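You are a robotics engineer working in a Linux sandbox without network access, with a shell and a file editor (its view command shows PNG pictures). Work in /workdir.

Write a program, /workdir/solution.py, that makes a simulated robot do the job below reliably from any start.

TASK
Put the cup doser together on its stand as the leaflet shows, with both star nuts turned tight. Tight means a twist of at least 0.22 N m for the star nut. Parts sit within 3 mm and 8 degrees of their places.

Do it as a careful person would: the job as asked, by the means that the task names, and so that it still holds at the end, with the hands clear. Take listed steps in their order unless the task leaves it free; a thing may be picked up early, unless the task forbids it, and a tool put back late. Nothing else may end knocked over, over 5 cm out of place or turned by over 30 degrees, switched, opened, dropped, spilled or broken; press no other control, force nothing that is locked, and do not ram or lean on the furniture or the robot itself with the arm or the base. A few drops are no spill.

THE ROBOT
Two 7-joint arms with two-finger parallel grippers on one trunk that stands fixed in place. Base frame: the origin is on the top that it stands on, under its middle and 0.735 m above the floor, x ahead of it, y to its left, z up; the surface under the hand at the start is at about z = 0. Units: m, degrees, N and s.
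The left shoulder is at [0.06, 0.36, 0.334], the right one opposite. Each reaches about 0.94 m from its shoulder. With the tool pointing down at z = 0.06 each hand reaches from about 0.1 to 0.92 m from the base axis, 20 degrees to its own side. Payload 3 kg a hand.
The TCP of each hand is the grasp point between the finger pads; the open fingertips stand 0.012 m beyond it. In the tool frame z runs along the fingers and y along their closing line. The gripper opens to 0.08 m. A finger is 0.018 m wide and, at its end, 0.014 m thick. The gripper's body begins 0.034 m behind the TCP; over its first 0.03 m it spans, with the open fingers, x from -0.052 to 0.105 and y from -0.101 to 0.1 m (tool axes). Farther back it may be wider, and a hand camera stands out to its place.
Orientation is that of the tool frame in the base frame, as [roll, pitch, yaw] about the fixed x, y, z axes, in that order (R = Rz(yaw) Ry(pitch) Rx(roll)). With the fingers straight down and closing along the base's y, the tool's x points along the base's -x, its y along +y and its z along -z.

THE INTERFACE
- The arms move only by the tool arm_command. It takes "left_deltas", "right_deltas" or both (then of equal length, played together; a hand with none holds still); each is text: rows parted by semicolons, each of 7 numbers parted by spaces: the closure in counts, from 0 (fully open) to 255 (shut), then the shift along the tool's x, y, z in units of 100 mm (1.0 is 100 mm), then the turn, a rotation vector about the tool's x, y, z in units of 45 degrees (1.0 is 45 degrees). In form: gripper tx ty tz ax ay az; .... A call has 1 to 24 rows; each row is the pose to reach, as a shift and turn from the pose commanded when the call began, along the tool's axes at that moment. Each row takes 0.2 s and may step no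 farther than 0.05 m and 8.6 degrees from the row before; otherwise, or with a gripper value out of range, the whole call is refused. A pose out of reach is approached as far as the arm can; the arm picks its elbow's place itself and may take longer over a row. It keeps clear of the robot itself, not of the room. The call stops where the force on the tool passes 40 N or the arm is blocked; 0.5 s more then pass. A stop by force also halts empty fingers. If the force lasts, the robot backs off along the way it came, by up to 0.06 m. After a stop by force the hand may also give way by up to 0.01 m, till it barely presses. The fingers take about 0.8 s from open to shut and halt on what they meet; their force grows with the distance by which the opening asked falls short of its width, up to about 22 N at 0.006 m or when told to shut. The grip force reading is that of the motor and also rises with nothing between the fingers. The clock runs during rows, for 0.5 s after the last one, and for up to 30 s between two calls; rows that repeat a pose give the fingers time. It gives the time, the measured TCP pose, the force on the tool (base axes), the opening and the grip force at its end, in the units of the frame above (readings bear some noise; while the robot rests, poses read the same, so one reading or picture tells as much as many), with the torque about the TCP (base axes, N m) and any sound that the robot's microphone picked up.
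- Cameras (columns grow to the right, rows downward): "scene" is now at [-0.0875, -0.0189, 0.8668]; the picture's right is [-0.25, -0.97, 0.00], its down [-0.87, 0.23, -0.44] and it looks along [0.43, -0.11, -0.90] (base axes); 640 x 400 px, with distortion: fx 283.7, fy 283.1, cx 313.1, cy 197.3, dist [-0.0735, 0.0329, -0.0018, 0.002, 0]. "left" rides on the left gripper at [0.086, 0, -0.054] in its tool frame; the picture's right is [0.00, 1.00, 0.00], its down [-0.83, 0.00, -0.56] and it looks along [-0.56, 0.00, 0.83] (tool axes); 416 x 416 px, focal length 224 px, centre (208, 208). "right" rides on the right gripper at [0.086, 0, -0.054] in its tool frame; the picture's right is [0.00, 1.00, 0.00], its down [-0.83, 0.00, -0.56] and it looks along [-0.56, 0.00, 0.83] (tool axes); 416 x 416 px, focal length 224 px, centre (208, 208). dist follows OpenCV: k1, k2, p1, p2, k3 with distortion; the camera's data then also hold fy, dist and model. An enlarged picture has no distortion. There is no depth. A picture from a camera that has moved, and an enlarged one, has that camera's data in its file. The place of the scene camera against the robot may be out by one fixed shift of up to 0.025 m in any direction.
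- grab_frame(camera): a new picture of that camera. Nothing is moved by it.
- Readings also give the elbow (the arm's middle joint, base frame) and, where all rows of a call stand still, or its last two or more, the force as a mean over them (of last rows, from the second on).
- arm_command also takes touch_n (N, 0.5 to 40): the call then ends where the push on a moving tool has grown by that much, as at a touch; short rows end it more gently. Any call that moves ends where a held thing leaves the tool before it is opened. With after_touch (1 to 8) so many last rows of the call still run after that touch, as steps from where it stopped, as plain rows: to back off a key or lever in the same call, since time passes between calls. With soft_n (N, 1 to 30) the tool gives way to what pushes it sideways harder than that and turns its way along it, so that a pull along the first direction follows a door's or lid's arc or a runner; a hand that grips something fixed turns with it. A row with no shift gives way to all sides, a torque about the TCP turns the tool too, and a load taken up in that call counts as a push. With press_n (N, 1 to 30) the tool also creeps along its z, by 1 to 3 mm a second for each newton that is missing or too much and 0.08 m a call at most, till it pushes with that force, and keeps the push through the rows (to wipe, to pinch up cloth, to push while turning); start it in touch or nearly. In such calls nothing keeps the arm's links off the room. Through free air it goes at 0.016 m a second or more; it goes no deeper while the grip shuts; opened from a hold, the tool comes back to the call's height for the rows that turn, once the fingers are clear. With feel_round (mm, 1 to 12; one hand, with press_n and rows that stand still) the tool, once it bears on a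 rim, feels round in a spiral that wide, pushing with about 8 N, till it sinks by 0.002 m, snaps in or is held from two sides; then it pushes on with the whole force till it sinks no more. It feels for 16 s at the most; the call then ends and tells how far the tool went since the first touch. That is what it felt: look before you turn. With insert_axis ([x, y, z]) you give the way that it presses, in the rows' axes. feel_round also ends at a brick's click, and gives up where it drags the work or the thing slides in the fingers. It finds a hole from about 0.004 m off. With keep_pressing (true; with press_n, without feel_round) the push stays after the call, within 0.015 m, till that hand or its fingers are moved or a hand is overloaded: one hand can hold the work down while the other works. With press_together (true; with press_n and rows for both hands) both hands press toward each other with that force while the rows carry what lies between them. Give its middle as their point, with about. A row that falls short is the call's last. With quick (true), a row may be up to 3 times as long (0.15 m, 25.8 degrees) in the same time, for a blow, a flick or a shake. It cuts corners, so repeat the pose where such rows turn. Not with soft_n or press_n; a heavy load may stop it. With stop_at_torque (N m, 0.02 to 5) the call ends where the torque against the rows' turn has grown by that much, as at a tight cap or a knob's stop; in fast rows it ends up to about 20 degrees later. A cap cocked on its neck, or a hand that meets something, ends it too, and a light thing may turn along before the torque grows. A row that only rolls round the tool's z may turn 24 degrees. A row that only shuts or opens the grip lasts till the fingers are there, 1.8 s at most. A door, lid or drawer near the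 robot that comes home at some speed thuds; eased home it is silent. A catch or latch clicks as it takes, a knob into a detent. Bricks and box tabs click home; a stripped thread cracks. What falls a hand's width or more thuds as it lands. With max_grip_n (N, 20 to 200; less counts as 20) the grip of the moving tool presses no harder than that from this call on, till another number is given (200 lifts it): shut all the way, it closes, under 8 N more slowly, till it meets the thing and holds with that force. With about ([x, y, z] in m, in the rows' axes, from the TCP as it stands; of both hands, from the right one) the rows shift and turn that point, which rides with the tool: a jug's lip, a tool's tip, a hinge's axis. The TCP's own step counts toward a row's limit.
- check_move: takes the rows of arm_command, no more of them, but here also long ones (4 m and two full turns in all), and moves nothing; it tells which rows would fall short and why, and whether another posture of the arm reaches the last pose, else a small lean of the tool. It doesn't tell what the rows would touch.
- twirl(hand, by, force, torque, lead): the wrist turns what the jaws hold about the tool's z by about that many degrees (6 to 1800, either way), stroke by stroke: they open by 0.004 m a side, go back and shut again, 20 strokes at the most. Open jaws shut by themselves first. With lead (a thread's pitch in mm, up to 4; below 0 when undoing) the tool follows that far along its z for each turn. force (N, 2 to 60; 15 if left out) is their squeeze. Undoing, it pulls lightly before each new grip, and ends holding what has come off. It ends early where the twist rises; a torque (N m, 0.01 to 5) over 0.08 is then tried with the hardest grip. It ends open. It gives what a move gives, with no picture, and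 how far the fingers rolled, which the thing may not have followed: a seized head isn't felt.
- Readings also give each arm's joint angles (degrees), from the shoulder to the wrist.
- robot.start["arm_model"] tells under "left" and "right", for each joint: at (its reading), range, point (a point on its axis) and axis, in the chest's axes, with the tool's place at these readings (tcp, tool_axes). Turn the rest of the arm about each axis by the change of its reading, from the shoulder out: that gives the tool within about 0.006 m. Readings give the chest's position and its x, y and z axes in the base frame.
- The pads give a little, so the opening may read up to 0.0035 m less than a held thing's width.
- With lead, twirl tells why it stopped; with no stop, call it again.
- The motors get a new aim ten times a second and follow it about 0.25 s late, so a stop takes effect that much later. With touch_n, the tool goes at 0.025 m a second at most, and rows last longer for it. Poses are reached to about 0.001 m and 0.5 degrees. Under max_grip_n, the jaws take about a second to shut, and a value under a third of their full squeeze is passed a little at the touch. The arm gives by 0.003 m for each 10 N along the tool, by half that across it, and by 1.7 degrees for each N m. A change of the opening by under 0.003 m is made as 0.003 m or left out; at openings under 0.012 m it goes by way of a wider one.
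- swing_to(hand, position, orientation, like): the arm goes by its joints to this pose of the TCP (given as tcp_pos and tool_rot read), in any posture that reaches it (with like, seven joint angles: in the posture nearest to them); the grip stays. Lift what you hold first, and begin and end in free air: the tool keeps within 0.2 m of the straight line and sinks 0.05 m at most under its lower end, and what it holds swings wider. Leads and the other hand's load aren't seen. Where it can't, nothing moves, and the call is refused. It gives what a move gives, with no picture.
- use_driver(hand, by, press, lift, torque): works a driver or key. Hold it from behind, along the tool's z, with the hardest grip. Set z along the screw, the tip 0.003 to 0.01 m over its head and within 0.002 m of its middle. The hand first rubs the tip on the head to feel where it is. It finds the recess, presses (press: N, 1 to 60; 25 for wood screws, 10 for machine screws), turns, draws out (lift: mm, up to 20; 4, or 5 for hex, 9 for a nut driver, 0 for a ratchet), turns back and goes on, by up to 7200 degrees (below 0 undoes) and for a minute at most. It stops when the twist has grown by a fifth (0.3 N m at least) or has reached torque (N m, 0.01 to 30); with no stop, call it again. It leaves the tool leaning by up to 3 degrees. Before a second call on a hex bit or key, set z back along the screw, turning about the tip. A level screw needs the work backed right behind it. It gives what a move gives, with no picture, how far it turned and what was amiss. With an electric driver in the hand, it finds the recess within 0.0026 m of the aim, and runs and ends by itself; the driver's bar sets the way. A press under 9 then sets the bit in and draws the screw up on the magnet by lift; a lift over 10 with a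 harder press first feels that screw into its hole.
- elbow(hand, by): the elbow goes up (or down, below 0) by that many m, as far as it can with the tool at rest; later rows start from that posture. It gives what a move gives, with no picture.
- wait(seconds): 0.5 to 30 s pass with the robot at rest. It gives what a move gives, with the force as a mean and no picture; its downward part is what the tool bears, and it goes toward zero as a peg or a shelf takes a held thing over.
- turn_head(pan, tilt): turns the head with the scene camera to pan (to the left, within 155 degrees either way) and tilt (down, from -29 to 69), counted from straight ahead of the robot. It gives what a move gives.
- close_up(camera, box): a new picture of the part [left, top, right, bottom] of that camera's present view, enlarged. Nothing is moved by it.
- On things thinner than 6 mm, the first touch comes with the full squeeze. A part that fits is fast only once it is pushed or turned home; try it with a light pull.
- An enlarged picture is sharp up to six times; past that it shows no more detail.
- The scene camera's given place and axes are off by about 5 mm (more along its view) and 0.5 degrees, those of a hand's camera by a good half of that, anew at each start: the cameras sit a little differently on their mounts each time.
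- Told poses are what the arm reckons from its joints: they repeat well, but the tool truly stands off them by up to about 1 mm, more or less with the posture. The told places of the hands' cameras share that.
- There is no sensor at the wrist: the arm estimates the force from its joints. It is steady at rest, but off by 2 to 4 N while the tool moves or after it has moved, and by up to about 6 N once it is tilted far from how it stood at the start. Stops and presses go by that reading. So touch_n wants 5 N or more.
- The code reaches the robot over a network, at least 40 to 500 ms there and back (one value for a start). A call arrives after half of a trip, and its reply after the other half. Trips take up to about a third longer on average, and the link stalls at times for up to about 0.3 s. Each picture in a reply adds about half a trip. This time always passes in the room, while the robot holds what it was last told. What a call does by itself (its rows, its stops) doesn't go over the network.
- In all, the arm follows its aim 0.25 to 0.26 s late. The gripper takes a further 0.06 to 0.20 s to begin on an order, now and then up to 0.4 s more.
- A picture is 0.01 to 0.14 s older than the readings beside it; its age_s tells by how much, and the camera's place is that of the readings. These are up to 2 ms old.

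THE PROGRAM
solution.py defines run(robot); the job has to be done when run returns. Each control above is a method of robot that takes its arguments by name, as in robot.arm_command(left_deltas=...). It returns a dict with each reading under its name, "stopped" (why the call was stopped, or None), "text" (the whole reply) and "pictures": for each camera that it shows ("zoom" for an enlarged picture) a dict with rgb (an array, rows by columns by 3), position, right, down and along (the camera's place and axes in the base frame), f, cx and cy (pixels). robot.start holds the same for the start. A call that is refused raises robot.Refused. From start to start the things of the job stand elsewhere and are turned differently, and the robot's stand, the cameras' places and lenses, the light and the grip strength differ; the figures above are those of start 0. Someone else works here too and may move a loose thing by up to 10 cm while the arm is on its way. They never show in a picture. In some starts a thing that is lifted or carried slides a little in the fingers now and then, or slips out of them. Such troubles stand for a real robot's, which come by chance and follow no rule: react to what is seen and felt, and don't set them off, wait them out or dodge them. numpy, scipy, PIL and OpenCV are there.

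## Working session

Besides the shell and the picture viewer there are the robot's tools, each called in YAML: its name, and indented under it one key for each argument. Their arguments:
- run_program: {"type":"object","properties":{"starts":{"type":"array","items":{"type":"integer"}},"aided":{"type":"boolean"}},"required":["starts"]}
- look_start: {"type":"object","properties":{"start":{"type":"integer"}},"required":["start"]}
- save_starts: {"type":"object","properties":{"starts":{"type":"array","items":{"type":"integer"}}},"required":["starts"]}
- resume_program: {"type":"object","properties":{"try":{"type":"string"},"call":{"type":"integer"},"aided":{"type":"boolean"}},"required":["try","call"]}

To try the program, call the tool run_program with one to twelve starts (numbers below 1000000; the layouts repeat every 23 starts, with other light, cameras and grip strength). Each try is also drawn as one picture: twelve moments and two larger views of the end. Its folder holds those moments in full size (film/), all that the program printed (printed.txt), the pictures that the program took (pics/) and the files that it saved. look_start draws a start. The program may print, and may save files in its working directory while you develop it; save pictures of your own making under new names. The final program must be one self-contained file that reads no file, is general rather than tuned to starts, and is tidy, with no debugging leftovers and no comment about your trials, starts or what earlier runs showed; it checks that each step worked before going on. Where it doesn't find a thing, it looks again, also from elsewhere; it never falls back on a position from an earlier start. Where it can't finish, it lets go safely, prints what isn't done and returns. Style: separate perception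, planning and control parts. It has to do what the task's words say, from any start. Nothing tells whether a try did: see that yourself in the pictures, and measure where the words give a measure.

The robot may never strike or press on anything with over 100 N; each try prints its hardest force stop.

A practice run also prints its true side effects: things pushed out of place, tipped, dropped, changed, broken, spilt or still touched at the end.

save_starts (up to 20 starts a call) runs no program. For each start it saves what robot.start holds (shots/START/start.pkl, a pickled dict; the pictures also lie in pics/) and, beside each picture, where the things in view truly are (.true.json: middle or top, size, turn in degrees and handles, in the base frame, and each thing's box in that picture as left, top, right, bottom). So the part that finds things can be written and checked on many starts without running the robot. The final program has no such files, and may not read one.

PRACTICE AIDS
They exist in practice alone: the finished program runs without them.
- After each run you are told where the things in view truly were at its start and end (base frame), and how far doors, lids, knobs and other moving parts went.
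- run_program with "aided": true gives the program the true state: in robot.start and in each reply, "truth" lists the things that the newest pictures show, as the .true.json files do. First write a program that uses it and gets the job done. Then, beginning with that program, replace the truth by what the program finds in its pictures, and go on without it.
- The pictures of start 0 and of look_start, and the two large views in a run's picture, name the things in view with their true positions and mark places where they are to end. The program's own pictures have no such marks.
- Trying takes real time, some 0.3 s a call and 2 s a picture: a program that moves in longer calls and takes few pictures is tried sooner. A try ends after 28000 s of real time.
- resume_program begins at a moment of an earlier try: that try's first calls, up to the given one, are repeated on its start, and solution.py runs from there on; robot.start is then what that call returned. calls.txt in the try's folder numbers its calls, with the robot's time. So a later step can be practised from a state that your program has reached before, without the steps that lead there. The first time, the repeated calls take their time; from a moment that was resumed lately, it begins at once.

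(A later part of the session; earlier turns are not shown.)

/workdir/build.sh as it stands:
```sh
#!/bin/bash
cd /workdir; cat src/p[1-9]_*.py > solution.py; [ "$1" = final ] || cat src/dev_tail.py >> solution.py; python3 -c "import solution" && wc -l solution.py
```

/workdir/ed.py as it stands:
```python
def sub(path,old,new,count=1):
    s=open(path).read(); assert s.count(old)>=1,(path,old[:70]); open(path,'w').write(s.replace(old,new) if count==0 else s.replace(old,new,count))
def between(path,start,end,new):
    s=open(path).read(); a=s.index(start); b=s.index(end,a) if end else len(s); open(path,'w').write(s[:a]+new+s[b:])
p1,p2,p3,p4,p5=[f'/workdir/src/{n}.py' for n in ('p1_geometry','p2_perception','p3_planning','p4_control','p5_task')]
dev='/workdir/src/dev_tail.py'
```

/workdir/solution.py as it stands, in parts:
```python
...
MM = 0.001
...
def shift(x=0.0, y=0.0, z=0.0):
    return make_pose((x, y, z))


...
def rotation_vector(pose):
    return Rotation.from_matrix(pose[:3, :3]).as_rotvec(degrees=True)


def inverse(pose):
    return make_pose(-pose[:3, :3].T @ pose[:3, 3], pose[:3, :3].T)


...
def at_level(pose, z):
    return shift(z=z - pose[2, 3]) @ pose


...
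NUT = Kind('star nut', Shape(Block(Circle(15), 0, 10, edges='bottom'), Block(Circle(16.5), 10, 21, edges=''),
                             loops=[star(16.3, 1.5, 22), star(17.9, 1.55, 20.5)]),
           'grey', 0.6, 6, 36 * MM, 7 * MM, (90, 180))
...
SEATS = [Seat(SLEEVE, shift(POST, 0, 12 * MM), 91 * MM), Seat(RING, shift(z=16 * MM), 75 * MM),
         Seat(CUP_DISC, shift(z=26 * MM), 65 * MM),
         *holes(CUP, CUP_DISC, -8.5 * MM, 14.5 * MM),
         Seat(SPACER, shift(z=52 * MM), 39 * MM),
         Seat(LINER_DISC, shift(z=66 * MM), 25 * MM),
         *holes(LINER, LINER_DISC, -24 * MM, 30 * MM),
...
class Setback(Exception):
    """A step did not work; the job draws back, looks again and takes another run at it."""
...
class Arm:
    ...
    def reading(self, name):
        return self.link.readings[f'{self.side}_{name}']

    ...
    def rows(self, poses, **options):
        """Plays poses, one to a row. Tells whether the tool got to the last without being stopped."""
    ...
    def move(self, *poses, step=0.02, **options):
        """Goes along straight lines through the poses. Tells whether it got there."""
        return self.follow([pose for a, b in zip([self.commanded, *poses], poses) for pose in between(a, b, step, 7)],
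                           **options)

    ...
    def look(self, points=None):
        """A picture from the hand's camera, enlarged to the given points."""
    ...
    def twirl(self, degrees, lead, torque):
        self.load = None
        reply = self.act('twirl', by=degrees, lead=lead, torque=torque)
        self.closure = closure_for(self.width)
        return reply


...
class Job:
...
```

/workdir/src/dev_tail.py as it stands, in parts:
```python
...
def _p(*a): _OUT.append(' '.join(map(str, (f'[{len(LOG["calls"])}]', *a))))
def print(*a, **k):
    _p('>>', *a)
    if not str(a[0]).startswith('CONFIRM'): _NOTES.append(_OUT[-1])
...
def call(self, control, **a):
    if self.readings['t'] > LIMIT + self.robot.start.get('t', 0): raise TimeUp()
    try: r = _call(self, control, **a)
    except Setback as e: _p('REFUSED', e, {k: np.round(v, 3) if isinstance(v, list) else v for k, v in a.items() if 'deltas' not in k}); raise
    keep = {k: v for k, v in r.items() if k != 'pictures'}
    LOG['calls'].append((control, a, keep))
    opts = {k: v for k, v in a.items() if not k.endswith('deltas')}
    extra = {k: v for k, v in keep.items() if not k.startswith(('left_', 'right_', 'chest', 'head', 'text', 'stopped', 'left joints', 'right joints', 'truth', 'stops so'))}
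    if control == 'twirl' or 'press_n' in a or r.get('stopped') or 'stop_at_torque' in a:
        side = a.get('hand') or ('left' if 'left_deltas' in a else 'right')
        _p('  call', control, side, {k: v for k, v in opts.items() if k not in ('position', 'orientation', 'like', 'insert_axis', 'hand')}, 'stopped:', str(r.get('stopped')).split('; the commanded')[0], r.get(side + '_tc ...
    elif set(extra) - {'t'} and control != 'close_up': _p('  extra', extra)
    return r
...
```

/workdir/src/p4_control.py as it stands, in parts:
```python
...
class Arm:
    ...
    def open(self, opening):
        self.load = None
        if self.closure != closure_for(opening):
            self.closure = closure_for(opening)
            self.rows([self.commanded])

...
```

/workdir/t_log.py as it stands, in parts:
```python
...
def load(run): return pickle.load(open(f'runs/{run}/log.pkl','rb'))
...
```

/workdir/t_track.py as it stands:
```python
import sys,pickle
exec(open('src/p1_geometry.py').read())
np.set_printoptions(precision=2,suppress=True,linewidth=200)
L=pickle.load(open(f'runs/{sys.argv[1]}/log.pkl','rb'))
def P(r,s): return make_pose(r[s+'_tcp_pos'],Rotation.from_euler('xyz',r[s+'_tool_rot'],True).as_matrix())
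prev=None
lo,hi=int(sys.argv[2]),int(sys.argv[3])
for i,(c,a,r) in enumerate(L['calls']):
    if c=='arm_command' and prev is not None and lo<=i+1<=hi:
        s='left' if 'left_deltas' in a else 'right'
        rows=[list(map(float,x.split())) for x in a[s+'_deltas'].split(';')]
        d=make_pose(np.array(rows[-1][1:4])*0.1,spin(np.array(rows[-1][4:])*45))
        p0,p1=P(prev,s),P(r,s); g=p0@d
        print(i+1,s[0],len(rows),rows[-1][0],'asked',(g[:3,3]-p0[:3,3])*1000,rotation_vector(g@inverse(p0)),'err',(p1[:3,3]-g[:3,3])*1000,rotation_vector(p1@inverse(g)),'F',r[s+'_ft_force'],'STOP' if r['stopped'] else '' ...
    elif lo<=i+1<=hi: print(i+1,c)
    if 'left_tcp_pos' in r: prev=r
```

View /workdir/v/a.png

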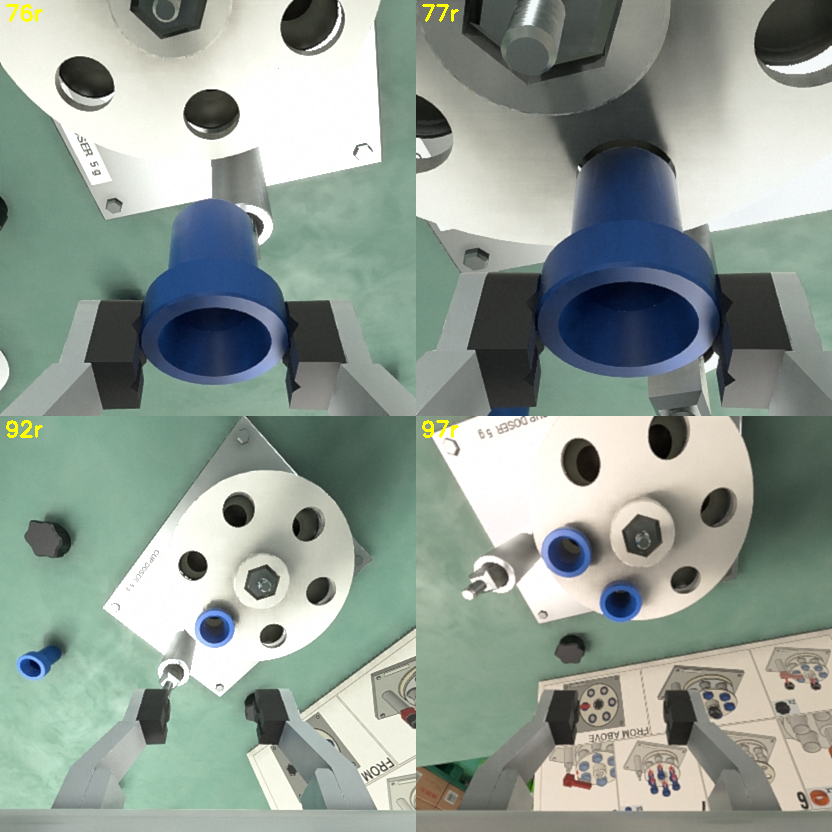

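```bash
cd /workdir && python3 - <<'E'
import pickle
L=pickle.load(open('runs/015_start8/log.pkl','rb'))
for i in (315,316,552,553,554,555):
    c,a,r=L['calls'][i-1]; print(i,c,{k:(v[:150] if isinstance(v,str) else v) for k,v in a.items()}); print(r['text'][:900]); print()
E
python3 t_track.py 015_start8 548 556; tail -5 runs/015_start8/printed.txt
```

```text
315 arm_command {'left_deltas': '255 0.00021 -0.00013 0.02915 0.00000 0.00000 0.00000;255 0.00041 -0.00026 0.05830 0.00000 0.00000 0.00000;255 0.00062 -0.00039 0.08745 0.00000 0.00000', 'touch_n': 6}
t: 840.6
left_tcp_pos: [0.3915, -0.1447, 0.1077]
left_tool_rot: [179.7, 0.3, 75.3]
left_ft_force: [-0.7, -0.6, 1.1]
left_wrist_torque: [0.12, -0.02, -0.07]
left_width: 0.0325
left_gripper_force: 29.0
left_joint angles: [60.4, 28.0, -3.7, 115.8, 3.0, 35.9, -50.1]
left_elbow: [0.1739, 0.171, 0.575]
right_tcp_pos: [0.0624, -0.9508, 0.4508]
right_tool_rot: [-179.8, 0.0, 90.1]
right_ft_force: [0.4, -0.3, 0.0]
right_wrist_torque: [0.15, 0.25, -0.04]
right_width: 0.0477
right_gripper_force: 0.0
right_joint angles: [-85.6, 5.1, -4.3, 94.7, 0.2, 80.2, -0.1]
right_elbow: [0.0619, -0.47, 0.6409]
left joints allow a turn about the tool's z of: [200.0, -200.0]
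chest position: [-0.0001, 0.0001, 0.334]
chest axes: [[1.0, 0.0, 0.0], [0.0, 1.0, 0.0], [0.0, 0.0, 1.0]]
head pan, tilt: [-14.9, 60.0]
stops so far: 1, the hardest at 45 N
stopped in row 4 (left hand): the force on the tool changed by as much a

316 arm_command {'left_deltas': '255 0.00000 0.00000 0.00000 0.00000 0.00000 0.00000;255 0.00000 0.00000 0.00000 0.00000 0.00000 0.00000;255 0.00000 0.00000 0.00000 0.00000 0.00000 0.', 'press_n': 8, 'feel_round': 3, 'insert_axis': [0.005235963831419579, -0.005235892058123137, 0.9999725846827563]}
t: 856.8
left_tcp_pos: [0.3907, -0.1423, 0.0992]
left_tool_rot: [-179.7, -0.3, 72.4]
left_ft_force: [0.2, -1.2, 0.4]
left_mean force: [0.21, -0.75, 6.53]
left_wrist_torque: [0.0, 0.08, -0.08]
left_width: 0.0319
left_gripper_force: 28.8
left_joint angles: [58.8, 28.8, -2.2, 115.8, 1.7, 35.9, -52.2]
left_elbow: [0.1791, 0.1702, 0.5709]
right_tcp_pos: [0.0625, -0.9507, 0.4507]
right_tool_rot: [-179.8, 0.0, 90.2]
right_ft_force: [0.4, -0.4, 0.0]
right_mean force: [0.37, -0.26, 0.14]
right_wrist_torque: [0.14, 0.23, -0.04]
right_width: 0.0477
right_gripper_force: 0.0
right_joint angles: [-85.5, 5.1, -4.4, 94.7, 0.2, 80.2, -0.1]
right_elbow: [0.0619, -0.47, 0.6409]
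left joints allow a turn about the tool's z of: [190.0, -200.0]
the left tool went since the first touch: [-0.0006, 0.0027, -0.008]
chest position: [-0.0001, 0.0001, 0.334]
chest axes: [[1.0, 0.0, 0.0], [0.0, 1.0, 0.0], [0.0, 0.0, 1

552 arm_command {'left_deltas': '255 0.00000 0.00000 0.00000 0.00000 0.00000 0.00000;255 0.00000 0.00000 0.00000 0.00000 0.00000 0.00000;255 0.00000 0.00000 0.00000 0.00000 0.00000 0.', 'press_n': 8, 'feel_round': 3, 'insert_axis': [0.0034906514152237326, -0.0034906301489806817, 0.9999878153526973]}
t: 1506.5
left_tcp_pos: [0.3901, -0.2033, 0.102]
left_tool_rot: [179.8, -1.1, 90.0]
left_ft_force: [5.9, -7.8, 5.3]
left_mean force: [0.9, -0.94, 4.7]
left_wrist_torque: [0.14, 0.05, -0.05]
left_width: 0.0295
left_gripper_force: 29.2
left_joint angles: [56.9, 35.7, 3.1, 102.7, -3.8, 42.5, -27.7]
left_elbow: [0.193, 0.147, 0.5429]
right_tcp_pos: [0.0605, -0.9499, 0.4487]
right_tool_rot: [179.9, -0.2, 90.2]
right_ft_force: [1.2, 0.3, 0.1]
right_mean force: [0.99, 0.48, 0.06]
right_wrist_torque: [0.11, 0.36, -0.13]
right_width: 0.0459
right_gripper_force: 0.1
right_joint angles: [-82.5, 5.1, -7.9, 94.9, 0.9, 80.2, -0.7]
right_elbow: [0.0629, -0.4701, 0.6411]
left joints allow a turn about the tool's z of: [210.0, -180.0]
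the left tool went since the first touch: [-0.0007, -0.0009, -0.0044]
chest position: [-0.0001, 0.0001, 0.334]
chest axes: [[1.0, 0.0, 0.0001], [0.0, 1.0, 0.0], [-0.0001, 0

553 arm_command {'left_deltas': '255 -0.00006 -0.00001 0.00293 0.00000 0.00000 0.00000;255 -0.00006 -0.00001 0.00293 0.00000 0.00000 0.00000', 'touch_n': 6}
t: 1507.9
left_tcp_pos: [0.3901, -0.2033, 0.1018]
left_tool_rot: [179.8, -1.0, 90.0]
left_ft_force: [5.1, -6.1, 7.6]
left_wrist_torque: [0.04, 0.07, -0.04]
left_width: 0.0295
left_gripper_force: 29.0
left_joint angles: [56.9, 35.7, 3.1, 102.7, -3.7, 42.5, -27.8]
left_elbow: [0.1939, 0.1472, 0.543]
right_tcp_pos: [0.0604, -0.95, 0.4487]
right_tool_rot: [179.9, -0.2, 90.2]
right_ft_force: [1.0, 0.5, 0.1]
right_wrist_torque: [0.09, 0.32, -0.13]
right_width: 0.0459
right_gripper_force: 0.0
right_joint angles: [-82.5, 5.2, -7.9, 94.9, 0.9, 80.2, -0.7]
right_elbow: [0.0629, -0.4701, 0.6411]
left joints allow a turn about the tool's z of: [210.0, -180.0]
chest position: [-0.0001, 0.0001, 0.334]
chest axes: [[1.0, 0.0, 0.0001], [0.0, 1.0, -0.0001], [-0.0001, 0.0001, 1.0]]
head pan, tilt: [-14.9, 60.0]
stops so far: 1, the hardest at 45 N

554 arm_command {'left_deltas': '140 0.00000 0.00000 0.00000 0.00000 0.00000 0.00000'}
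t: 1510.2
left_tcp_pos: [0.3901, -0.2033, 0.1018]
left_tool_rot: [179.8, -1.1, 90.0]
left_ft_force: [1.3, 0.5, -2.1]
left_mean force: [1.33, 0.39, -1.9]
left_wrist_torque: [0.08, 0.14, 0.03]
left_width: 0.0357
left_gripper_force: 0.1
left_joint angles: [56.8, 35.7, 3.2, 102.7, -3.8, 42.5, -27.7]
left_elbow: [0.1939, 0.1472, 0.543]
right_tcp_pos: [0.0604, -0.95, 0.4486]
right_tool_rot: [179.9, -0.2, 90.2]
right_ft_force: [1.0, 0.6, 0.2]
right_mean force: [0.95, 0.47, 0.09]
right_wrist_torque: [0.09, 0.33, -0.15]
right_width: 0.0459
right_gripper_force: 0.1
right_joint angles: [-82.5, 5.2, -7.9, 94.9, 0.9, 80.2, -0.7]
right_elbow: [0.0629, -0.4701, 0.6411]
left joints allow a turn about the tool's z of: [210.0, -180.0]
chest position: [-0.0001, 0.0001, 0.334]
chest axes: [[1.0, 0.0, 0.0], [0.0, 1.0, 0.0], [0.0, 0.0, 1.0]]
head pan, tilt: [-14.9, 60.0]
stops so far: 1, the hardest at 45 N

555 arm_command {'left_deltas': '140 0.00293 0.00054 -0.15559 0.00000 0.00000 0.00000;140 0.00586 0.00109 -0.31117 0.00000 0.00000 0.00000;140 0.00879 0.00163 -0.46676 0.00000 0.00000'}
t: 1512.2
left_tcp_pos: [0.3873, -0.1989, 0.1573]
left_tool_rot: [179.8, -1.1, 90.0]
left_ft_force: [0.5, 1.3, -1.9]
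left_wrist_torque: [-0.04, 0.1, 0.0]
left_width: 0.0357
left_gripper_force: 0.2
left_joint angles: [56.2, 29.4, 3.9, 103.9, -3.5, 47.6, -27.9]
left_elbow: [0.1819, 0.168, 0.5691]
right_tcp_pos: [0.0604, -0.95, 0.4486]
right_tool_rot: [179.9, -0.2, 90.2]
right_ft_force: [1.1, 0.5, 0.1]
right_wrist_torque: [0.09, 0.34, -0.12]
right_width: 0.0459
right_gripper_force: 0.0
right_joint angles: [-82.5, 5.2, -7.9, 94.9, 0.9, 80.2, -0.7]
right_elbow: [0.0629, -0.4701, 0.6411]
left joints allow a turn about the tool's z of: [210.0, -180.0]
chest position: [-0.0001, 0.0001, 0.334]
chest axes: [[1.0, 0.0, 0.0], [0.0, 1.0, 0.0], [0.0, 0.0, 1.0]]
head pan, tilt: [-14.9, 60.0]
stops so far: 1, the hardest at 45 N

548 l 2 255.0 asked [ 0.28  0.37 -0.76] [-0.07  0.08 -0.12] err [-0.08 -0.37  0.66] [ 0.17  0.42 -0.38] F [0.1, 1.2, -1.5] 
549 l 2 255.0 asked [ 0.13 -0.04 -0.15] [-0.03 -0.08  0.09] err [-0.23 -0.06  0.15] [ 0.03  0.08 -0.09] F [0.3, 1.4, -1.6] 
550 l 2 255.0 asked [ 0.16 -0.01 -0.15] [-0.03 -0.08  0.09] err [ 0.14  0.21 -0.25] [-0.07 -0.22  0.31] F [0.3, 0.8, -2.3] 
551 l 10 255.0 asked [  0.     0.   -10.03] [0. 0. 0.] err [ 0.1  -1.5   4.03] [-0.4 -0.  -0.2] F [0.6, -3.0, -2.8] STOP
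552 l 3 255.0 asked [0. 0. 0.] [0. 0. 0.] err [ -0.5  -1.  -15.8] [ 1.3 -0.  -0. ] F [5.9, -7.8, 5.3] 
553 l 2 255.0 asked [ 0.   -0.   -0.29] [0. 0. 0.] err [-0.    0.    0.09] [-0.1  0.  -0. ] F [5.1, -6.1, 7.6] 
554 l 1 140.0 asked [0. 0. 0.] [0. 0. 0.] err [0. 0. 0.] [ 0.1 -0.   0. ] F [1.3, 0.5, -2.1] 
555 l 5 140.0 asked [-0.   -0.02 62.25] [0. 0. 0.] err [-2.8   4.42 -6.75] [0. 0. 0.] F [0.5, 1.3, -1.9] 
556 l 23 140.0 asked [-48.06 603.12 194.12] [ 0.08 -0.81 96.18] err [-0.74 -1.22  2.88] [0.35 0.12 0.01] F [0.1, 0.9, -2.2] 
[366] >> Trying again: the cup liner did not go in.
[555] >> Trying again: the left hand was stopped on its way.
[611] >> Trying again: no scraper was found.
[667] >> Not finished: no scraper was found. Still to be fitted: scraper, star nut, star nut. 12 [670] END real 2615 cpu 159
```

```bash
cd /workdir && cat > resume.py <<'E'
import sys,pickle
S=pickle.load(open(f'runs/{sys.argv[1]}/log.pkl','rb'))['states']
c=[call for call,s in S.items() if s['seat']==int(sys.argv[2])]
call=c[int(sys.argv[3]) if len(sys.argv)>3 else 0]
pickle.dump(S[call],open('resume.pkl','wb')); print('call',call,'t',S[call]['t'],'of',c)
E
python3 resume.py 015_start8 11
python3 - <<'E'
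from ed import *
sub(dev,"'truth', 'stops so'))}","'truth', 'stops so'))}")
s=open(dev).read()
s=s.replace("k.startswith(('left_', 'right_', 'chest', 'head', 'text', 'stopped', 'left joints', 'right joints', 'truth', 'stops so'))","k.startswith(('left_', 'right_', 'chest', 'head', 'text', 'stopped', 'left joints', 'right joints', 'truth', 'stops so far'))")
open(dev,'w').write(s)
E
grep -n "stops so" src/dev_tail.py
cat > exp4.py <<'E'

def _state(arm, seated, tag=''):
    d = (arm.pose[:3, 3] - seated[:3, 3]) * 1000
    _p('   P', tag, 'off', d.round(1), 'rot', rotation_vector(arm.pose @ inverse(seated)).round(1), 'F', arm.reading('ft_force'), 'M', arm.link.readings.get(arm.side + '_mean force'), 'T', arm.reading('wrist_torque'), 'w', arm.width)
def probe(self, arm, seat, seated, lowest, step=2):
    start = arm.commanded
    for k in np.arange(0, seat.depth / MM + 22, step):
        pose = shift(z=-k * MM) @ start
        arm.rows([pose] * 3); 
        if arm.link.readings['stopped']: break
        arm.commanded = pose
        _state(arm, seated, f'cmd {(pose[2, 3] - seated[2, 3]) * 1000:.1f}')
        if arm.reading('ft_force')[2] > 22: break
    arm.rows([at_level(arm.commanded, arm.pose[2, 3])] * 2); _state(arm, seated, 'relaxed')
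    return True
def slide_home(self, arm, seat, seated, lowest):
    i = SEATS.index(seat)
    if i in (11, 12, 13, 17): return probe(self, arm, seat, seated, lowest)
    if i == 14:
        arm.move(at_level(arm.commanded, seated[2, 3] - 0.012), step=0.003, touch_n=20); _state(arm, seated, 'touch20')
    if i == 15:
        arm.move(at_level(arm.commanded, seated[2, 3] + 0.026), step=0.002); _state(arm, seated, 'in')
        arm.rows([arm.commanded] * 15, press_n=15, soft_n=4); _state(arm, seated, 'press soft')
        arm.commanded = arm.pose
    if i == 16:
        arm.move(at_level(arm.commanded, seated[2, 3] + 0.026), step=0.002); _state(arm, seated, 'in')
        arm.rows([arm.commanded] * 15, press_n=15); _state(arm, seated, 'press')
        arm.commanded = arm.pose
    return True
Job.slide_home = slide_home
_go = Arm.go
def go(self, *poses, step=0.02, **o):
    if not self.move(*poses, step=step, **o):
        _p('   not arrived', (self.pose[:3, 3] - poses[-1][:3, 3]) * 1000)
        if self.link.readings['stopped']: raise Setback('stopped')
Arm.go = go
def tighten(self, arm, seat, seated):
    start = arm.commanded
    for k in np.arange(0, 14, 1.0):
        pose = shift(z=-k * MM) @ start
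        arm.rows([pose] * 3); arm.commanded = pose
        _state(arm, seated, f'cmd {(pose[2, 3] - seated[2, 3]) * 1000:.1f}')
        if arm.reading('ft_force')[2] > 5: break
    for _ in range(5):
        reply = arm.twirl(1080, 1.25, 0.4); _state(arm, seated, 'twirled'); _p(reply['text'].split('head pan')[1]); arm.look()
        if reply['stopped']: break
    arm.open(NUT.width + 0.012)
    return True
Job.tighten = tighten
E
./build.sh && cat exp4.py >> solution.py && python3 -c "import solution"
```

```text
call 292 t 776.1 of [292, 317, 328, 342, 355, 366]
21:    extra = {k: v for k, v in keep.items() if not k.startswith(('left_', 'right_', 'chest', 'head', 'text', 'stopped', 'left joints', 'right joints', 'truth', 'stops so far'))}
1898 solution.py
```

resume_program:
  try: "015_start8"
  call: 292

```text
start 8: the program ran to its end; ended at 1495 s after 303 calls; force stops 1, the hardest at 45 N; side effects: none; picture: runs/016_start8/film.png
truly, at the start (base frame, m): thrust ring middle [0.197, -0.015, 0.005], turned -102.0 degrees; cup disc middle [0.427, 0.187, 0.013], turned -55.0 degrees; dose spacer middle [0.324, -0.519, 0.007], turned 55.0 degrees; liner disc middle [0.393, -0.39, 0.013], turned -87.0 degrees; dosing cup middle [0.128, -0.026, 0.019], turned -72.0 degrees; cup liner middle [0.272, -0.339, 0.02], turned 39.0 degrees; dosing cup middle [0.216, -0.113, 0.019], turned 24.0 degrees; dosing cup middle [0.292, 0.347, 0.019], turned 155.0 degrees; cup liner middle [0.333, -0.251, 0.02], turned 175.0 degrees; dosing cup middle [0.106, 0.069, 0.019], turned 88.0 degrees; cup liner middle [0.594, -0.514, 0.02], turned 72.0 degrees; dosing cup middle [0.49, 0.418, 0.019], turned 13.0 degrees; cup liner middle [0.472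, -0.512, 0.02], turned -131.0 degrees; dosing cup middle [0.368, 0.409, 0.019], turned -130.0 degrees; cup liner middle [0.473, -0.634, 0.02], turned -45.0 degrees; post sleeve middle [0.656, -0.376, 0.036], turned 76.0 degrees
truly, at the end (base frame, m): cup disc middle [0.39, -0.09, 0.039], turned -90.0 degrees; liner disc middle [0.39, -0.09, 0.079], turned -30.0 degrees; dosing cup middle [0.128, -0.026, 0.019], turned -72.0 degrees; cup liner middle [0.343, -0.063, 0.062], turned 149.0 degrees; dosing cup middle [0.216, -0.113, 0.019], turned 24.0 degrees; cup liner middle [0.343, -0.118, 0.065], turned 161.0 degrees; cup liner middle [0.391, -0.145, 0.063], turned -179.0 degrees; dosing cup middle [0.433, -0.117, 0.044], turned -105.0 degrees; cup liner middle [0.439, -0.117, 0.086], turned 156.0 degrees; dosing cup middle [0.438, -0.058, 0.044], turned 109.0 degrees; cup liner middle [0.438, -0.065, 0.086], turned -86.0 degrees; dosing cup middle [0.368, 0.409, 0.019], turned -130.0 degrees; cup liner middle [0.391, -0.035, 0.062], turned 28.0 degrees; post sleeve middle [0.391, -0.202, 0.048], turned 107.0 degrees; leaf scraper middle [0.392, -0.171, 0.093], turned -93.0 degrees; star nut middle [0.096, -0.249, 0.017], turned -160.0 degrees
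[300] >> The cup doser is assembled. 1 [303] END real 1353 cpu 36
```

```bash
cd /workdir && grep -E "====|  call |CONFIRM|Trying|  P |not arr|twirl|stopped|rolled" runs/016_start8/dev.txt | sed -E "s/'stops so far'.*//; s/the force on the tool changed by as much as was asked/TOUCH/; s/it sank and bears again, or is held from two sides/SANK/; s/arm_command//; s/stopped: stopped in//; s/ +/ /g" | cut -c1-200 | head -150; head -5 runs/016_start8/calls.txt | cut -c1-200
```

```text
[0] fit_part ==== 11 cup liner t=770.1 real=604 cpu=1
[20] P cmd 32.0 off [-0.1 0.1 32. ] rot [ 0. -0. 0.] F [0.0, -0.1, -1.4] M [0.06, -0.02, -1.4] T [-0.02, 0.07, 0.0] w 0.0325
[21] P cmd 30.0 off [-0.2 0.4 30.5] rot [ 0. -0. 0.] F [-0.2, 0.5, -1.6] M [-0.12, 0.46, -1.56] T [-0.05, 0.05, -0.03] w 0.0325
[22] P cmd 28.0 off [ 0. -0.1 28.4] rot [ 0. -0. 0.] F [-0.6, 0.9, -0.9] M [-0.56, 0.93, -0.89] T [-0.08, -0.07, -0.02] w 0.0325
[23] P cmd 26.0 off [-0.2 -0.1 26.4] rot [ 0. -0. 0.] F [-0.1, 0.0, 0.9] M [-0.41, -0.34, 0.85] T [0.05, 0.02, -0.02] w 0.0325
[24] P cmd 24.0 off [-0.1 -0.3 24.8] rot [ 0. -0. 0.] F [-0.3, 0.2, 2.0] M [-0.5, 0.31, 1.92] T [0.04, 0.02, 0.0] w 0.0325
[25] P cmd 22.0 off [-0.2 -0.6 24.1] rot [ 0. -0. -0.1] F [-1.1, 0.9, 3.4] M [-1.11, 0.78, 3.47] T [0.08, 0.02, -0.04] w 0.0325
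[26] P cmd 20.0 off [-0.2 -0.8 23.6] rot [ 0. -0. -0.1] F [-1.5, 1.7, 5.9] M [-1.53, 1.86, 6.01] T [0.09, 0.06, -0.04] w 0.0325
[27] P cmd 18.0 off [-0.1 -1. 21.5] rot [-0.1 -0. -0.1] F [-1.7, 0.9, 6.3] M [-1.62, 1.29, 6.58] T [0.06, 0.07, -0.06] w 0.0325
[28] P cmd 16.0 off [-0.3 -1.1 20.6] rot [-0.1 -0. -0.1] F [-2.5, 1.2, 8.4] M [-2.46, 1.29, 8.49] T [0.1, 0.07, -0.03] w 0.0325
[29] P cmd 14.0 off [-0.3 -1.3 20.4] rot [-0.1 -0. -0.1] F [-3.1, 2.6, 11.9] M [-3.25, 2.62, 12.03] T [0.12, 0.08, -0.06] w 0.0325
[30] P cmd 12.0 off [-0.2 -2.4 19.2] rot [-0.2 -0.1 -0.1] F [-3.6, 1.6, 14.4] M [-3.65, 1.8, 14.5] T [0.17, 0.14, -0.07] w 0.0325
[31] P cmd 10.0 off [-0.2 -2.7 17.1] rot [-0.3 -0.1 -0.1] F [-3.5, 0.9, 14.3] M [-3.49, 0.83, 14.3] T [0.1, 0.13, 0.02] w 0.0325
[32] P cmd 8.0 off [-0.4 -2.9 14.8] rot [-0.3 -0.2 -0.1] F [-2.6, -0.1, 13.2] M [-2.42, -0.1, 13.08] T [0.12, -0.07, -0.02] w 0.0322
[33] P cmd 6.0 off [-0.5 -2.7 12.2] rot [-0.2 -0.1 -0.2] F [-3.6, -0.9, 10.8] M [-3.54, -0.89, 10.96] T [0.19, -0.11, -0.01] w 0.0319
[34] P cmd 4.0 off [-0.4 -2.7 11.9] rot [-0.2 0. -0.1] F [-4.7, 0.4, 14.1] M [-4.75, 0.4, 14.06] T [0.22, -0.08, 0.02] w 0.0319
[35] P cmd 2.0 off [-0.4 -2.6 9.1] rot [-0.2 -0.1 -0.1] F [-4.1, 0.7, 13.2] M [-4.12, 0.75, 13.26] T [0.15, 0.0, 0.0] w 0.0319
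[36] P cmd -0.0 off [-0.3 -2.4 7.8] rot [-0.2 -0.1 -0.1] F [-4.5, 1.5, 14.8] M [-4.47, 1.61, 14.71] T [0.18, -0.02, 0.02] w 0.0319
[37] P cmd -2.0 off [-0.4 -2.3 5.3] rot [-0.2 -0.1 -0.1] F [-4.2, 1.2, 13.8] M [-4.18, 1.14, 13.49] T [0.24, 0.03, 0.01] w 0.0319
[38] P cmd -4.0 off [-0.2 -2.1 2.9] rot [-0.2 -0.1 -0.1] F [-4.7, 1.5, 13.6] M [-4.7, 1.34, 13.58] T [0.13, 0.04, -0.06] w 0.0319
[39] P cmd -6.0 off [ 0.1 -2.1 0.3] rot [-0.2 -0.1 -0.1] F [-3.8, 1.3, 12.2] M [-3.96, 1.44, 12.77] T [0.09, 0.04, -0.03] w 0.0319
[40] P cmd -8.0 off [-0.1 -2. -0.6] rot [-0.2 -0.1 -0.1] F [-4.4, 1.8, 14.8] M [-4.42, 1.83, 14.83] T [0.13, 0.03, -0.03] w 0.0319
[41] P cmd -10.0 off [-0.1 -1.9 -3.3] rot [-0.1 0.1 -0.1] F [-3.8, 3.6, 14.7] M [-3.9, 3.55, 14.61] T [0.19, 0.17, 0.08] w 0.0319
[42] P cmd -12.0 off [-0.1 -1.9 -3.3] rot [ 0. 0.1 -0.1] F [-4.5, 4.8, 17.6] M [-4.43, 4.66, 17.57] T [0.2, 0.18, 0.08] w 0.0319
[43] P cmd -14.0 off [ 0. -2. -3.4] rot [ 0.1 0.1 -0. ] F [-5.2, 6.0, 21.9] M [-5.35, 6.23, 21.84] T [0.29, 0.26, 0.07] w 0.0319
[44] P cmd -16.0 off [ 0. -2. -3.5] rot [ 0.2 0.1 -0. ] F [-6.5, 7.7, 26.3] M [-6.54, 7.84, 26.34] T [0.36, 0.27, 0.09] w 0.0319
[45] P relaxed off [-0.2 -1.9 -3. ] rot [-0.1 -0. -0.1] F [-0.7, -2.1, 2.2] M None T [0.11, 0.13, 0.02] w 0.0319
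[48] >> CONFIRM cup liner 0.69 0.88 0.67 1.7
[48] fit_part ==== 12 cup liner t=873.6 real=748 cpu=5
[69] P cmd 32.1 off [-0.1 -0.5 32.2] rot [0.2 0.1 0. ] F [-0.1, -0.6, -0.3] M [-0.05, -0.62, -0.3] T [0.18, 0.05, 0.05] w 0.0322
[70] P cmd 30.1 off [-0.3 -0.3 30. ] rot [0.2 0.1 0. ] F [0.2, -1.3, -0.9] M [0.29, -1.32, -0.87] T [0.25, 0.11, -0.02] w 0.0322
[71] P cmd 28.1 off [-0.5 -0.2 27.9] rot [0.2 0.1 0. ] F [-0.1, 0.3, -0.2] M [-0.14, 0.31, -0.15] T [0.18, 0.19, -0.03] w 0.0322
[72] P cmd 26.1 off [-0.4 0.1 25.8] rot [0.2 0.1 0. ] F [0.2, 0.0, -0.5] M [-0.05, 0.42, -0.34] T [0.16, 0.2, -0.04] w 0.0322
[73] P cmd 24.1 off [-0.8 0.1 24.1] rot [0.2 0.1 0. ] F [0.4, 0.7, 1.2] M [0.39, 0.5, 1.2] T [0.08, 0.11, -0.05] w 0.0322
[74] P cmd 22.1 off [-0.2 0.8 23.4] rot [0.2 0.1 0. ] F [0.4, 0.5, 5.0] M [0.31, 0.66, 5.01] T [0.17, 0.22, -0.01] w 0.0322
[75] P cmd 20.1 off [ 0.4 0.5 22.7] rot [0.2 0.1 0.2] F [-1.4, 0.8, 10.0] M [-1.42, 0.74, 9.95] T [0.18, 0.19, 0.05] w 0.0322
[76] P cmd 18.1 off [ 0.8 0.3 21.6] rot [-0. -0. 0.2] F [-0.3, -0.8, 12.7] M [-0.06, -0.78, 13.24] T [0.14, 0.28, -0.06] w 0.0319
[77] P cmd 16.1 off [ 0.9 0.4 21.4] rot [ 0. -0.1 0.3] F [-1.1, -0.7, 18.3] M [-1.25, -0.68, 18.57] T [0.15, 0.32, -0.01] w 0.0319
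[78] P cmd 14.1 off [ 1.2 0.8 21.2] rot [ 0. -0.1 0.3] F [-1.5, -1.2, 21.3] M [-1.59, -1.31, 21.45] T [0.13, 0.33, -0.01] w 0.0319
[79] P cmd 12.1 off [ 0.6 0.9 17.4] rot [-0.1 0.1 0.3] F [-2.1, -1.1, 19.1] M [-2.14, -1.34, 19.23] T [0.04, 0.4, 0.12] w 0.0319
[80] P cmd 10.1 off [ 0.7 1. 17.2] rot [-0. -0.1 0.2] F [-1.7, -1.0, 22.7] M [-1.69, -1.13, 22.68] T [0.07, 0.38, 0.07] w 0.0319
[81] P relaxed off [ 0.3 0.5 17.4] rot [ 0.1 -0.3 0.1] F [2.7, 1.9, 3.7] M None T [0.17, 0.16, -0.01] w 0.0319
[84] >> CONFIRM cup liner 0.69 0.88 0.85 23.8
[84] fit_part ==== 13 cup liner t=955.1 real=839 cpu=8
[100] P cmd 32.0 off [ 0.4 0.1 32.1] rot [ 0.1 -0.2 0. ] F [0.9, 0.4, 0.3] M [0.77, 0.25, 0.31] T [0.01, 0.21, -0.02] w 0.0332
[101] P cmd 30.0 off [ 0.2 0.2 30.5] rot [ 0.1 -0.2 0. ] F [-0.5, -0.4, 0.8] M [-0.47, -0.5, 0.84] T [0.09, 0.07, 0.02] w 0.0332
[102] P cmd 28.0 off [ 0.3 -0.1 28.1] rot [ 0.1 -0.2 0.1] F [1.1, -0.4, 0.0] M [1.06, -0.21, 0.13] T [0.05, 0.23, 0.04] w 0.0332
[103] P cmd 26.0 off [ 0.1 0. 26.1] rot [ 0.1 -0.2 0. ] F [0.8, -0.6, 0.1] M [1.05, -0.79, 0.21] T [0.18, 0.23, 0.09] w 0.0332
[104] P cmd 24.0 off [ 0.2 -0.2 24.3] rot [ 0.1 -0.2 0. ] F [0.6, 0.1, 0.8] M [0.47, -0.04, 0.65] T [0.03, 0.2, 0.11] w 0.0332
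[105] P cmd 22.0 off [ 0.4 0. 24. ] rot [ 0.1 -0.1 0.1] F [0.0, -0.5, 5.3] M [-0.15, -0.63, 5.36] T [0.05, 0.29, 0.14] w 0.0332
[106] P cmd 20.0 off [ 0.7 0.5 23.6] rot [ 0.2 -0.1 0.1] F [-1.7, 0.8, 10.6] M [-1.71, 0.52, 10.43] T [0.08, 0.3, 0.11] w 0.0332
[107] P cmd 18.0 off [ 0.9 0.4 22.7] rot [ 0.2 -0.1 0.1] F [-1.1, 1.0, 12.6] M [-1.02, 0.76, 12.77] T [-0.02, 0.36, 0.12] w 0.0332
[108] P cmd 16.0 off [ 0.8 0.7 22.4] rot [ 0.3 -0.3 0.1] F [-1.1, 0.5, 16.1] M [-0.9, 0.43, 16.1] T [0.0, 0.31, 0.1] w 0.0332
[109] P cmd 14.0 off [ 0.7 0.8 20.3] rot [ 0.2 -0.3 0.1] F [-1.1, -0.8, 17.4] M [-1.24, -0.87, 17.44] T [0.15, 0.19, 0.14] w 0.0332
[110] P cmd 12.0 off [ 0.9 1.2 18.7] rot [ 0.2 -0.3 0.1] F [-0.1, -0.6, 17.8] M [-0.18, -0.58, 17.95] T [0.12, 0.31, 0.2] w 0.0332
[111] P cmd 10.0 off [ 1.4 1.3 18.1] rot [ 0.1 -0.2 0.1] F [-1.4, -0.1, 22.1] M [-1.68, -0.62, 21.75] T [0.12, 0.09, 0.13] w 0.0332
[112] P relaxed off [ 0.7 -0.3 18.9] rot [ 0. -0. 0.1] F [3.1, 0.9, 2.4] M None T [0.17, 0.28, 0.0] w 0.0332
[115] >> CONFIRM cup liner 0.69 0.87 0.84 22.5
[115] fit_part ==== 14 cup liner t=1014.7 real=914 cpu=11
[131] call right {'touch_n': 20} row 16 (right hand): TOUCH [0.391, -0.0353, 0.0832] F [1.4, -1.9, 4.0] T [0.07, 0.36, -0.15] w 0.0329 {'t': 1054.8}
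[131] P touch20 off [ 1.2 1.4 -4.1] rot [ 0.1 -0.3 0.3] F [1.4, -1.9, 4.0] M None T [0.07, 0.36, -0.15] w 0.0329
[134] >> CONFIRM cup liner 0.72 0.73 0.79 -0.4
[134] fit_part ==== 15 cup liner t=1058.7 real=964 cpu=13
[151] call left {'touch_n': 5} row 7 (left hand): TOUCH [0.3004, -0.308, 0.0433] F [0.1, 1.6, -1.2] T [-0.05, 0.11, 0.08] w 0.0319 {'t': 1114.9}
[169] P in off [ 0.2 0.1 26.1] rot [0. 0.2 0. ] F [0.5, 1.0, -1.7] M None T [-0.07, 0.08, 0.22] w 0.0322
[170] call left {'press_n': 15, 'soft_n': 4} stopped: None [0.343, -0.0636, 0.0841] F [-0.9, 4.6, 15.0] T [0.08, -0.06, 0.04] w 0.0319 {'t': 1156.5}
[170] P press soft off [ 0.5 -0.6 -2.2] rot [-0.3 -0.1 -0.1] F [-0.9, 4.6, 15.0] M [-0.6, 2.77, 8.85] T [0.08, -0.06, 0.04] w 0.0319
[172] not arrived [-1.16 -0.33 -5.9 ]
[173] >> CONFIRM cup liner 0.78 0.88 0.79 0.5
[173] fit_part ==== 16 cup liner t=1161.1 real=1059 cpu=22
[188] call right {'touch_n': 5} row 6 (right hand): TOUCH [0.333, -0.3146, 0.0421] F [2.7, 0.8, 1.3] T [-0.04, 0.24, 0.2] w 0.0319 {'t': 1207.8}
[210] P in off [ 0.2 -0.2 25.2] rot [ 0.1 -0.1 -0. ] F [0.6, 0.5, -0.6] M None T [-0.01, 0.1, 0.03] w 0.0325
[211] call left {'press_n': 15} stopped: None [0.3429, -0.1184, 0.0878] F [-2.0, 2.9, 7.7] T [-0.13, 0.15, 0.15] w 0.0325 {'t': 1267.6}
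[211] P press off [ 0.3 -1.6 1.5] rot [ 0.1 -0.2 -0. ] F [-2.0, 2.9, 7.7] M [-1.83, 2.0, 8.08] T [-0.13, 0.15, 0.15] w 0.0325
[214] >> CONFIRM cup liner 0.75 0.88 0.72 2.9
[214] fit_part ==== 17 scraper t=1271.9 real=1158 cpu=28
[228] P cmd 21.9 off [-0.3 0. 21.8] rot [ 0.1 -0.1 0. ] F [0.1, -0.8, -0.8] M [0.15, -0.8, -0.81] T [0.16, -0.02, -0.06] w 0.0298
[229] P cmd 19.9 off [-0.4 -0.2 20.1] rot [ 0.1 -0.1 0. ] F [-0.1, -0.8, -0.9] M [-0.13, -0.87, -1.0] T [0.13, -0.03, -0.04] w 0.0298
[230] P cmd 17.9 off [-0.4 0.1 18.2] rot [ 0.1 -0.1 0. ] F [0.1, -0.5, -0.4] M [-0.01, -0.57, -0.32] T [0.1, 0.02, 0.0] w 0.0298
[231] P cmd 15.9 off [-0.8 -0.3 16. ] rot [ 0.1 -0.1 0. ] F [-0.6, -1.9, -0.2] M [-0.4, -1.66, -0.09] T [0.0, -0.09, 0.01] w 0.0298
[232] P cmd 13.9 off [-0.3 -0.3 14.4] rot [-0. -0.2 0. ] F [-0.4, -3.0, -0.6] M [-0.29, -3.07, -0.35] T [-0.16, -0.11, 0.0] w 0.0298
[233] P cmd 11.9 off [-0.4 -0.5 12.8] rot [-0. -0.2 0. ] F [0.2, -3.2, -0.9] M [0.12, -3.28, -0.77] T [-0.06, 0.03, 0.01] w 0.0298
[234] P cmd 9.9 off [-0.2 -0.5 10.7] rot [-0. -0.2 0. ] F [0.4, -3.5, -0.8] M [0.41, -3.55, -0.93] T [-0.05, 0.12, 0.01] w 0.0298
[235] P cmd 7.9 off [-0.3 -0.5 8.5] rot [-0.1 -0.2 0. ] F [1.1, -3.5, -0.8] M [0.72, -3.12, -0.77] T [-0.09, 0.05, -0.03] w 0.0298
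[236] P cmd 5.9 off [-0.3 -0.5 6.9] rot [-0. -0.2 0. ] F [0.8, -1.8, 0.1] M [0.63, -1.74, 0.19] T [-0.14, 0.15, -0.02] w 0.0298
[237] P cmd 3.9 off [-0.5 -0.2 4.7] rot [-0.1 -0.2 0. ] F [1.0, -3.4, 0.3] M [1.04, -3.12, 0.24] T [-0.12, 0.0, 0.01] w 0.0298
[238] P cmd 1.9 off [-0.3 -0.5 2.7] rot [-0. -0.2 0. ] F [-0.2, -1.5, 0.4] M [-0.16, -1.5, 0.46] T [-0.19, 0.0, 0.02] w 0.0298
[239] P cmd -0.1 off [-0.3 -0.5 0.7] rot [-0. -0.2 0. ] F [0.2, -2.1, 0.2] M [0.21, -2.11, 0.25] T [-0.17, 0.03, 0.08] w 0.0298
[240] P cmd -2.1 off [-0.4 -0.4 0.7] rot [-0.2 -0.2 0. ] F [1.0, -1.0, 4.8] M [0.92, -0.99, 4.88] T [-0.21, 0.06, 0.1] w 0.0298
[241] P cmd -4.1 off [-0.4 -0.4 0.6] rot [-0.2 -0.2 0. ] F [0.4, 0.3, 8.9] M [0.1, 0.82, 8.72] T [-0.05, 0.04, 0.08] w 0.0298
[242] P cmd -6.1 off [-0.3 -0.5 0.6] rot [-0.2 -0.2 0. ] F [-1.7, 3.5, 14.2] M [-1.0, 2.73, 12.78] T [-0.08, 0.22, 0.09] w 0.0298
[243] P cmd -8.1 off [-0.3 -0.6 0.6] rot [-0.2 -0.2 0. ] F [-2.5, 5.1, 18.0] M [-2.2, 4.64, 17.01] T [0.03, 0.21, 0.06] w 0.0298
[244] P cmd -10.1 off [-0.3 -0.7 0.5] rot [-0.2 -0.2 0. ] F [-3.4, 6.9, 21.7] M [-3.39, 6.68, 21.12] T [0.01, 0.21, 0.1] w 0.0298
[245] P cmd -12.1 off [-0.3 -0.7 0.4] rot [-0.2 -0.2 0. ] F [-3.5, 7.2, 23.2] M [-3.94, 7.64, 23.21] T [-0.01, 0.2, 0.12] w 0.0298
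[246] P relaxed off [-0.6 -0.5 0.5] rot [-0. -0.1 0. ] F [0.3, -1.9, -0.8] M None T [-0.2, 0.09, 0.14] w 0.0298
[249] >> CONFIRM scraper 0.77 0.9 0.61 1.0
[249] fit_part ==== 18 star nut t=1338.5 real=1239 cpu=29
[267] P cmd 17.2 off [ 0.2 -0.2 17.8] rot [ 0.2 -0.1 0. ] F [0.1, 0.6, 2.3] M [0.04, 0.58, 2.3] T [-0.1, -0.1, 0.04] w 0.0332
[268] P cmd 16.2 off [ 0.1 0. 17.8] rot [-0.3 -0.1 0. ] F [0.8, 0.7, 4.5] M [0.37, 0.97, 4.61] T [-0.07, -0.13, 0.05] w 0.0332
[269] P cmd 15.2 off [ 0.1 -0.1 17.8] rot [-0.2 -0. 0. ] F [-1.8, 2.2, 7.2] M [-1.85, 2.17, 7.19] T [-0.03, -0.08, 0.06] w 0.0332
[270] call twirl left {'by': 1080, 'lead': 1.25, 'torque': 0.4} stopped: the grip shut on nothing [0.3888, -0.0924, 0.1298] F [1.4, 0.5, -0.1] T [-0.05, 0.21, 0.07] w 0.0 {'t': 1401.8, 'fingers rolled
[270] P twirled off [-0.6 0.5 14.5] rot [-0.3 0.5 9.7] F [1.4, 0.5, -0.1] M [1.38, 0.56, -0.06] T [-0.05, 0.21, 0.07] w 0.0
fingers rolled: 170.0
stopped: the grip shut on nothing
[274] >> CONFIRM star nut 0.18 1.0 0.86 9.1
[274] fit_part ==== 19 star nut t=1406.1 real=1290 cpu=32
[292] P cmd 18.0 off [ 0.3 0.4 18. ] rot [-0.2 0.1 -0. ] F [2.3, 2.1, -0.7] M [2.29, 2.09, -0.75] T [-0.14, 0.2, 0.09] w 0.0384
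[293] P cmd 17.0 off [ 0.3 0.3 18. ] rot [-0.2 0.1 -0. ] F [2.0, 2.5, 1.7] M [2.02, 2.43, 1.67] T [-0.11, 0.2, 0.08] w 0.0384
[294] P cmd 16.0 off [ 0.2 0.3 18. ] rot [-0.2 -0. 0. ] F [3.7, 1.8, 3.3] M [3.65, 1.81, 3.3] T [-0.11, 0.17, 0.09] w 0.0384
[295] P cmd 15.0 off [ 0.2 0. 17.9] rot [-0.2 0.1 -0. ] F [1.2, 3.4, 5.2] M [1.09, 3.43, 5.16] T [-0.07, 0.21, 0.12] w 0.0384
[296] call twirl left {'by': 1080, 'lead': 1.25, 'torque': 0.4} stopped: the grip shut on nothing [0.3899, -0.2046, 0.141] F [-0.2, 1.8, -0.9] T [-0.07, 0.01, 0.04] w 0.0 {'t': 1475.4, 'heard': 'thud'
[296] P twirled off [ 0.1 0.2 15.1] rot [ 0.1 0.3 10.1] F [-0.2, 1.8, -0.9] M [-0.09, 1.81, -0.86] T [-0.07, 0.01, 0.04] w 0.0
fingers rolled: 170.0
stopped: the grip shut on nothing
[300] >> CONFIRM star nut 0.12 0.83 0.23 -3.9
1 5.7 s arm_command
2 8.1 s arm_command
3 10.6 s swing_to
4 16.4 s arm_command
5 18.8 s arm_command
```

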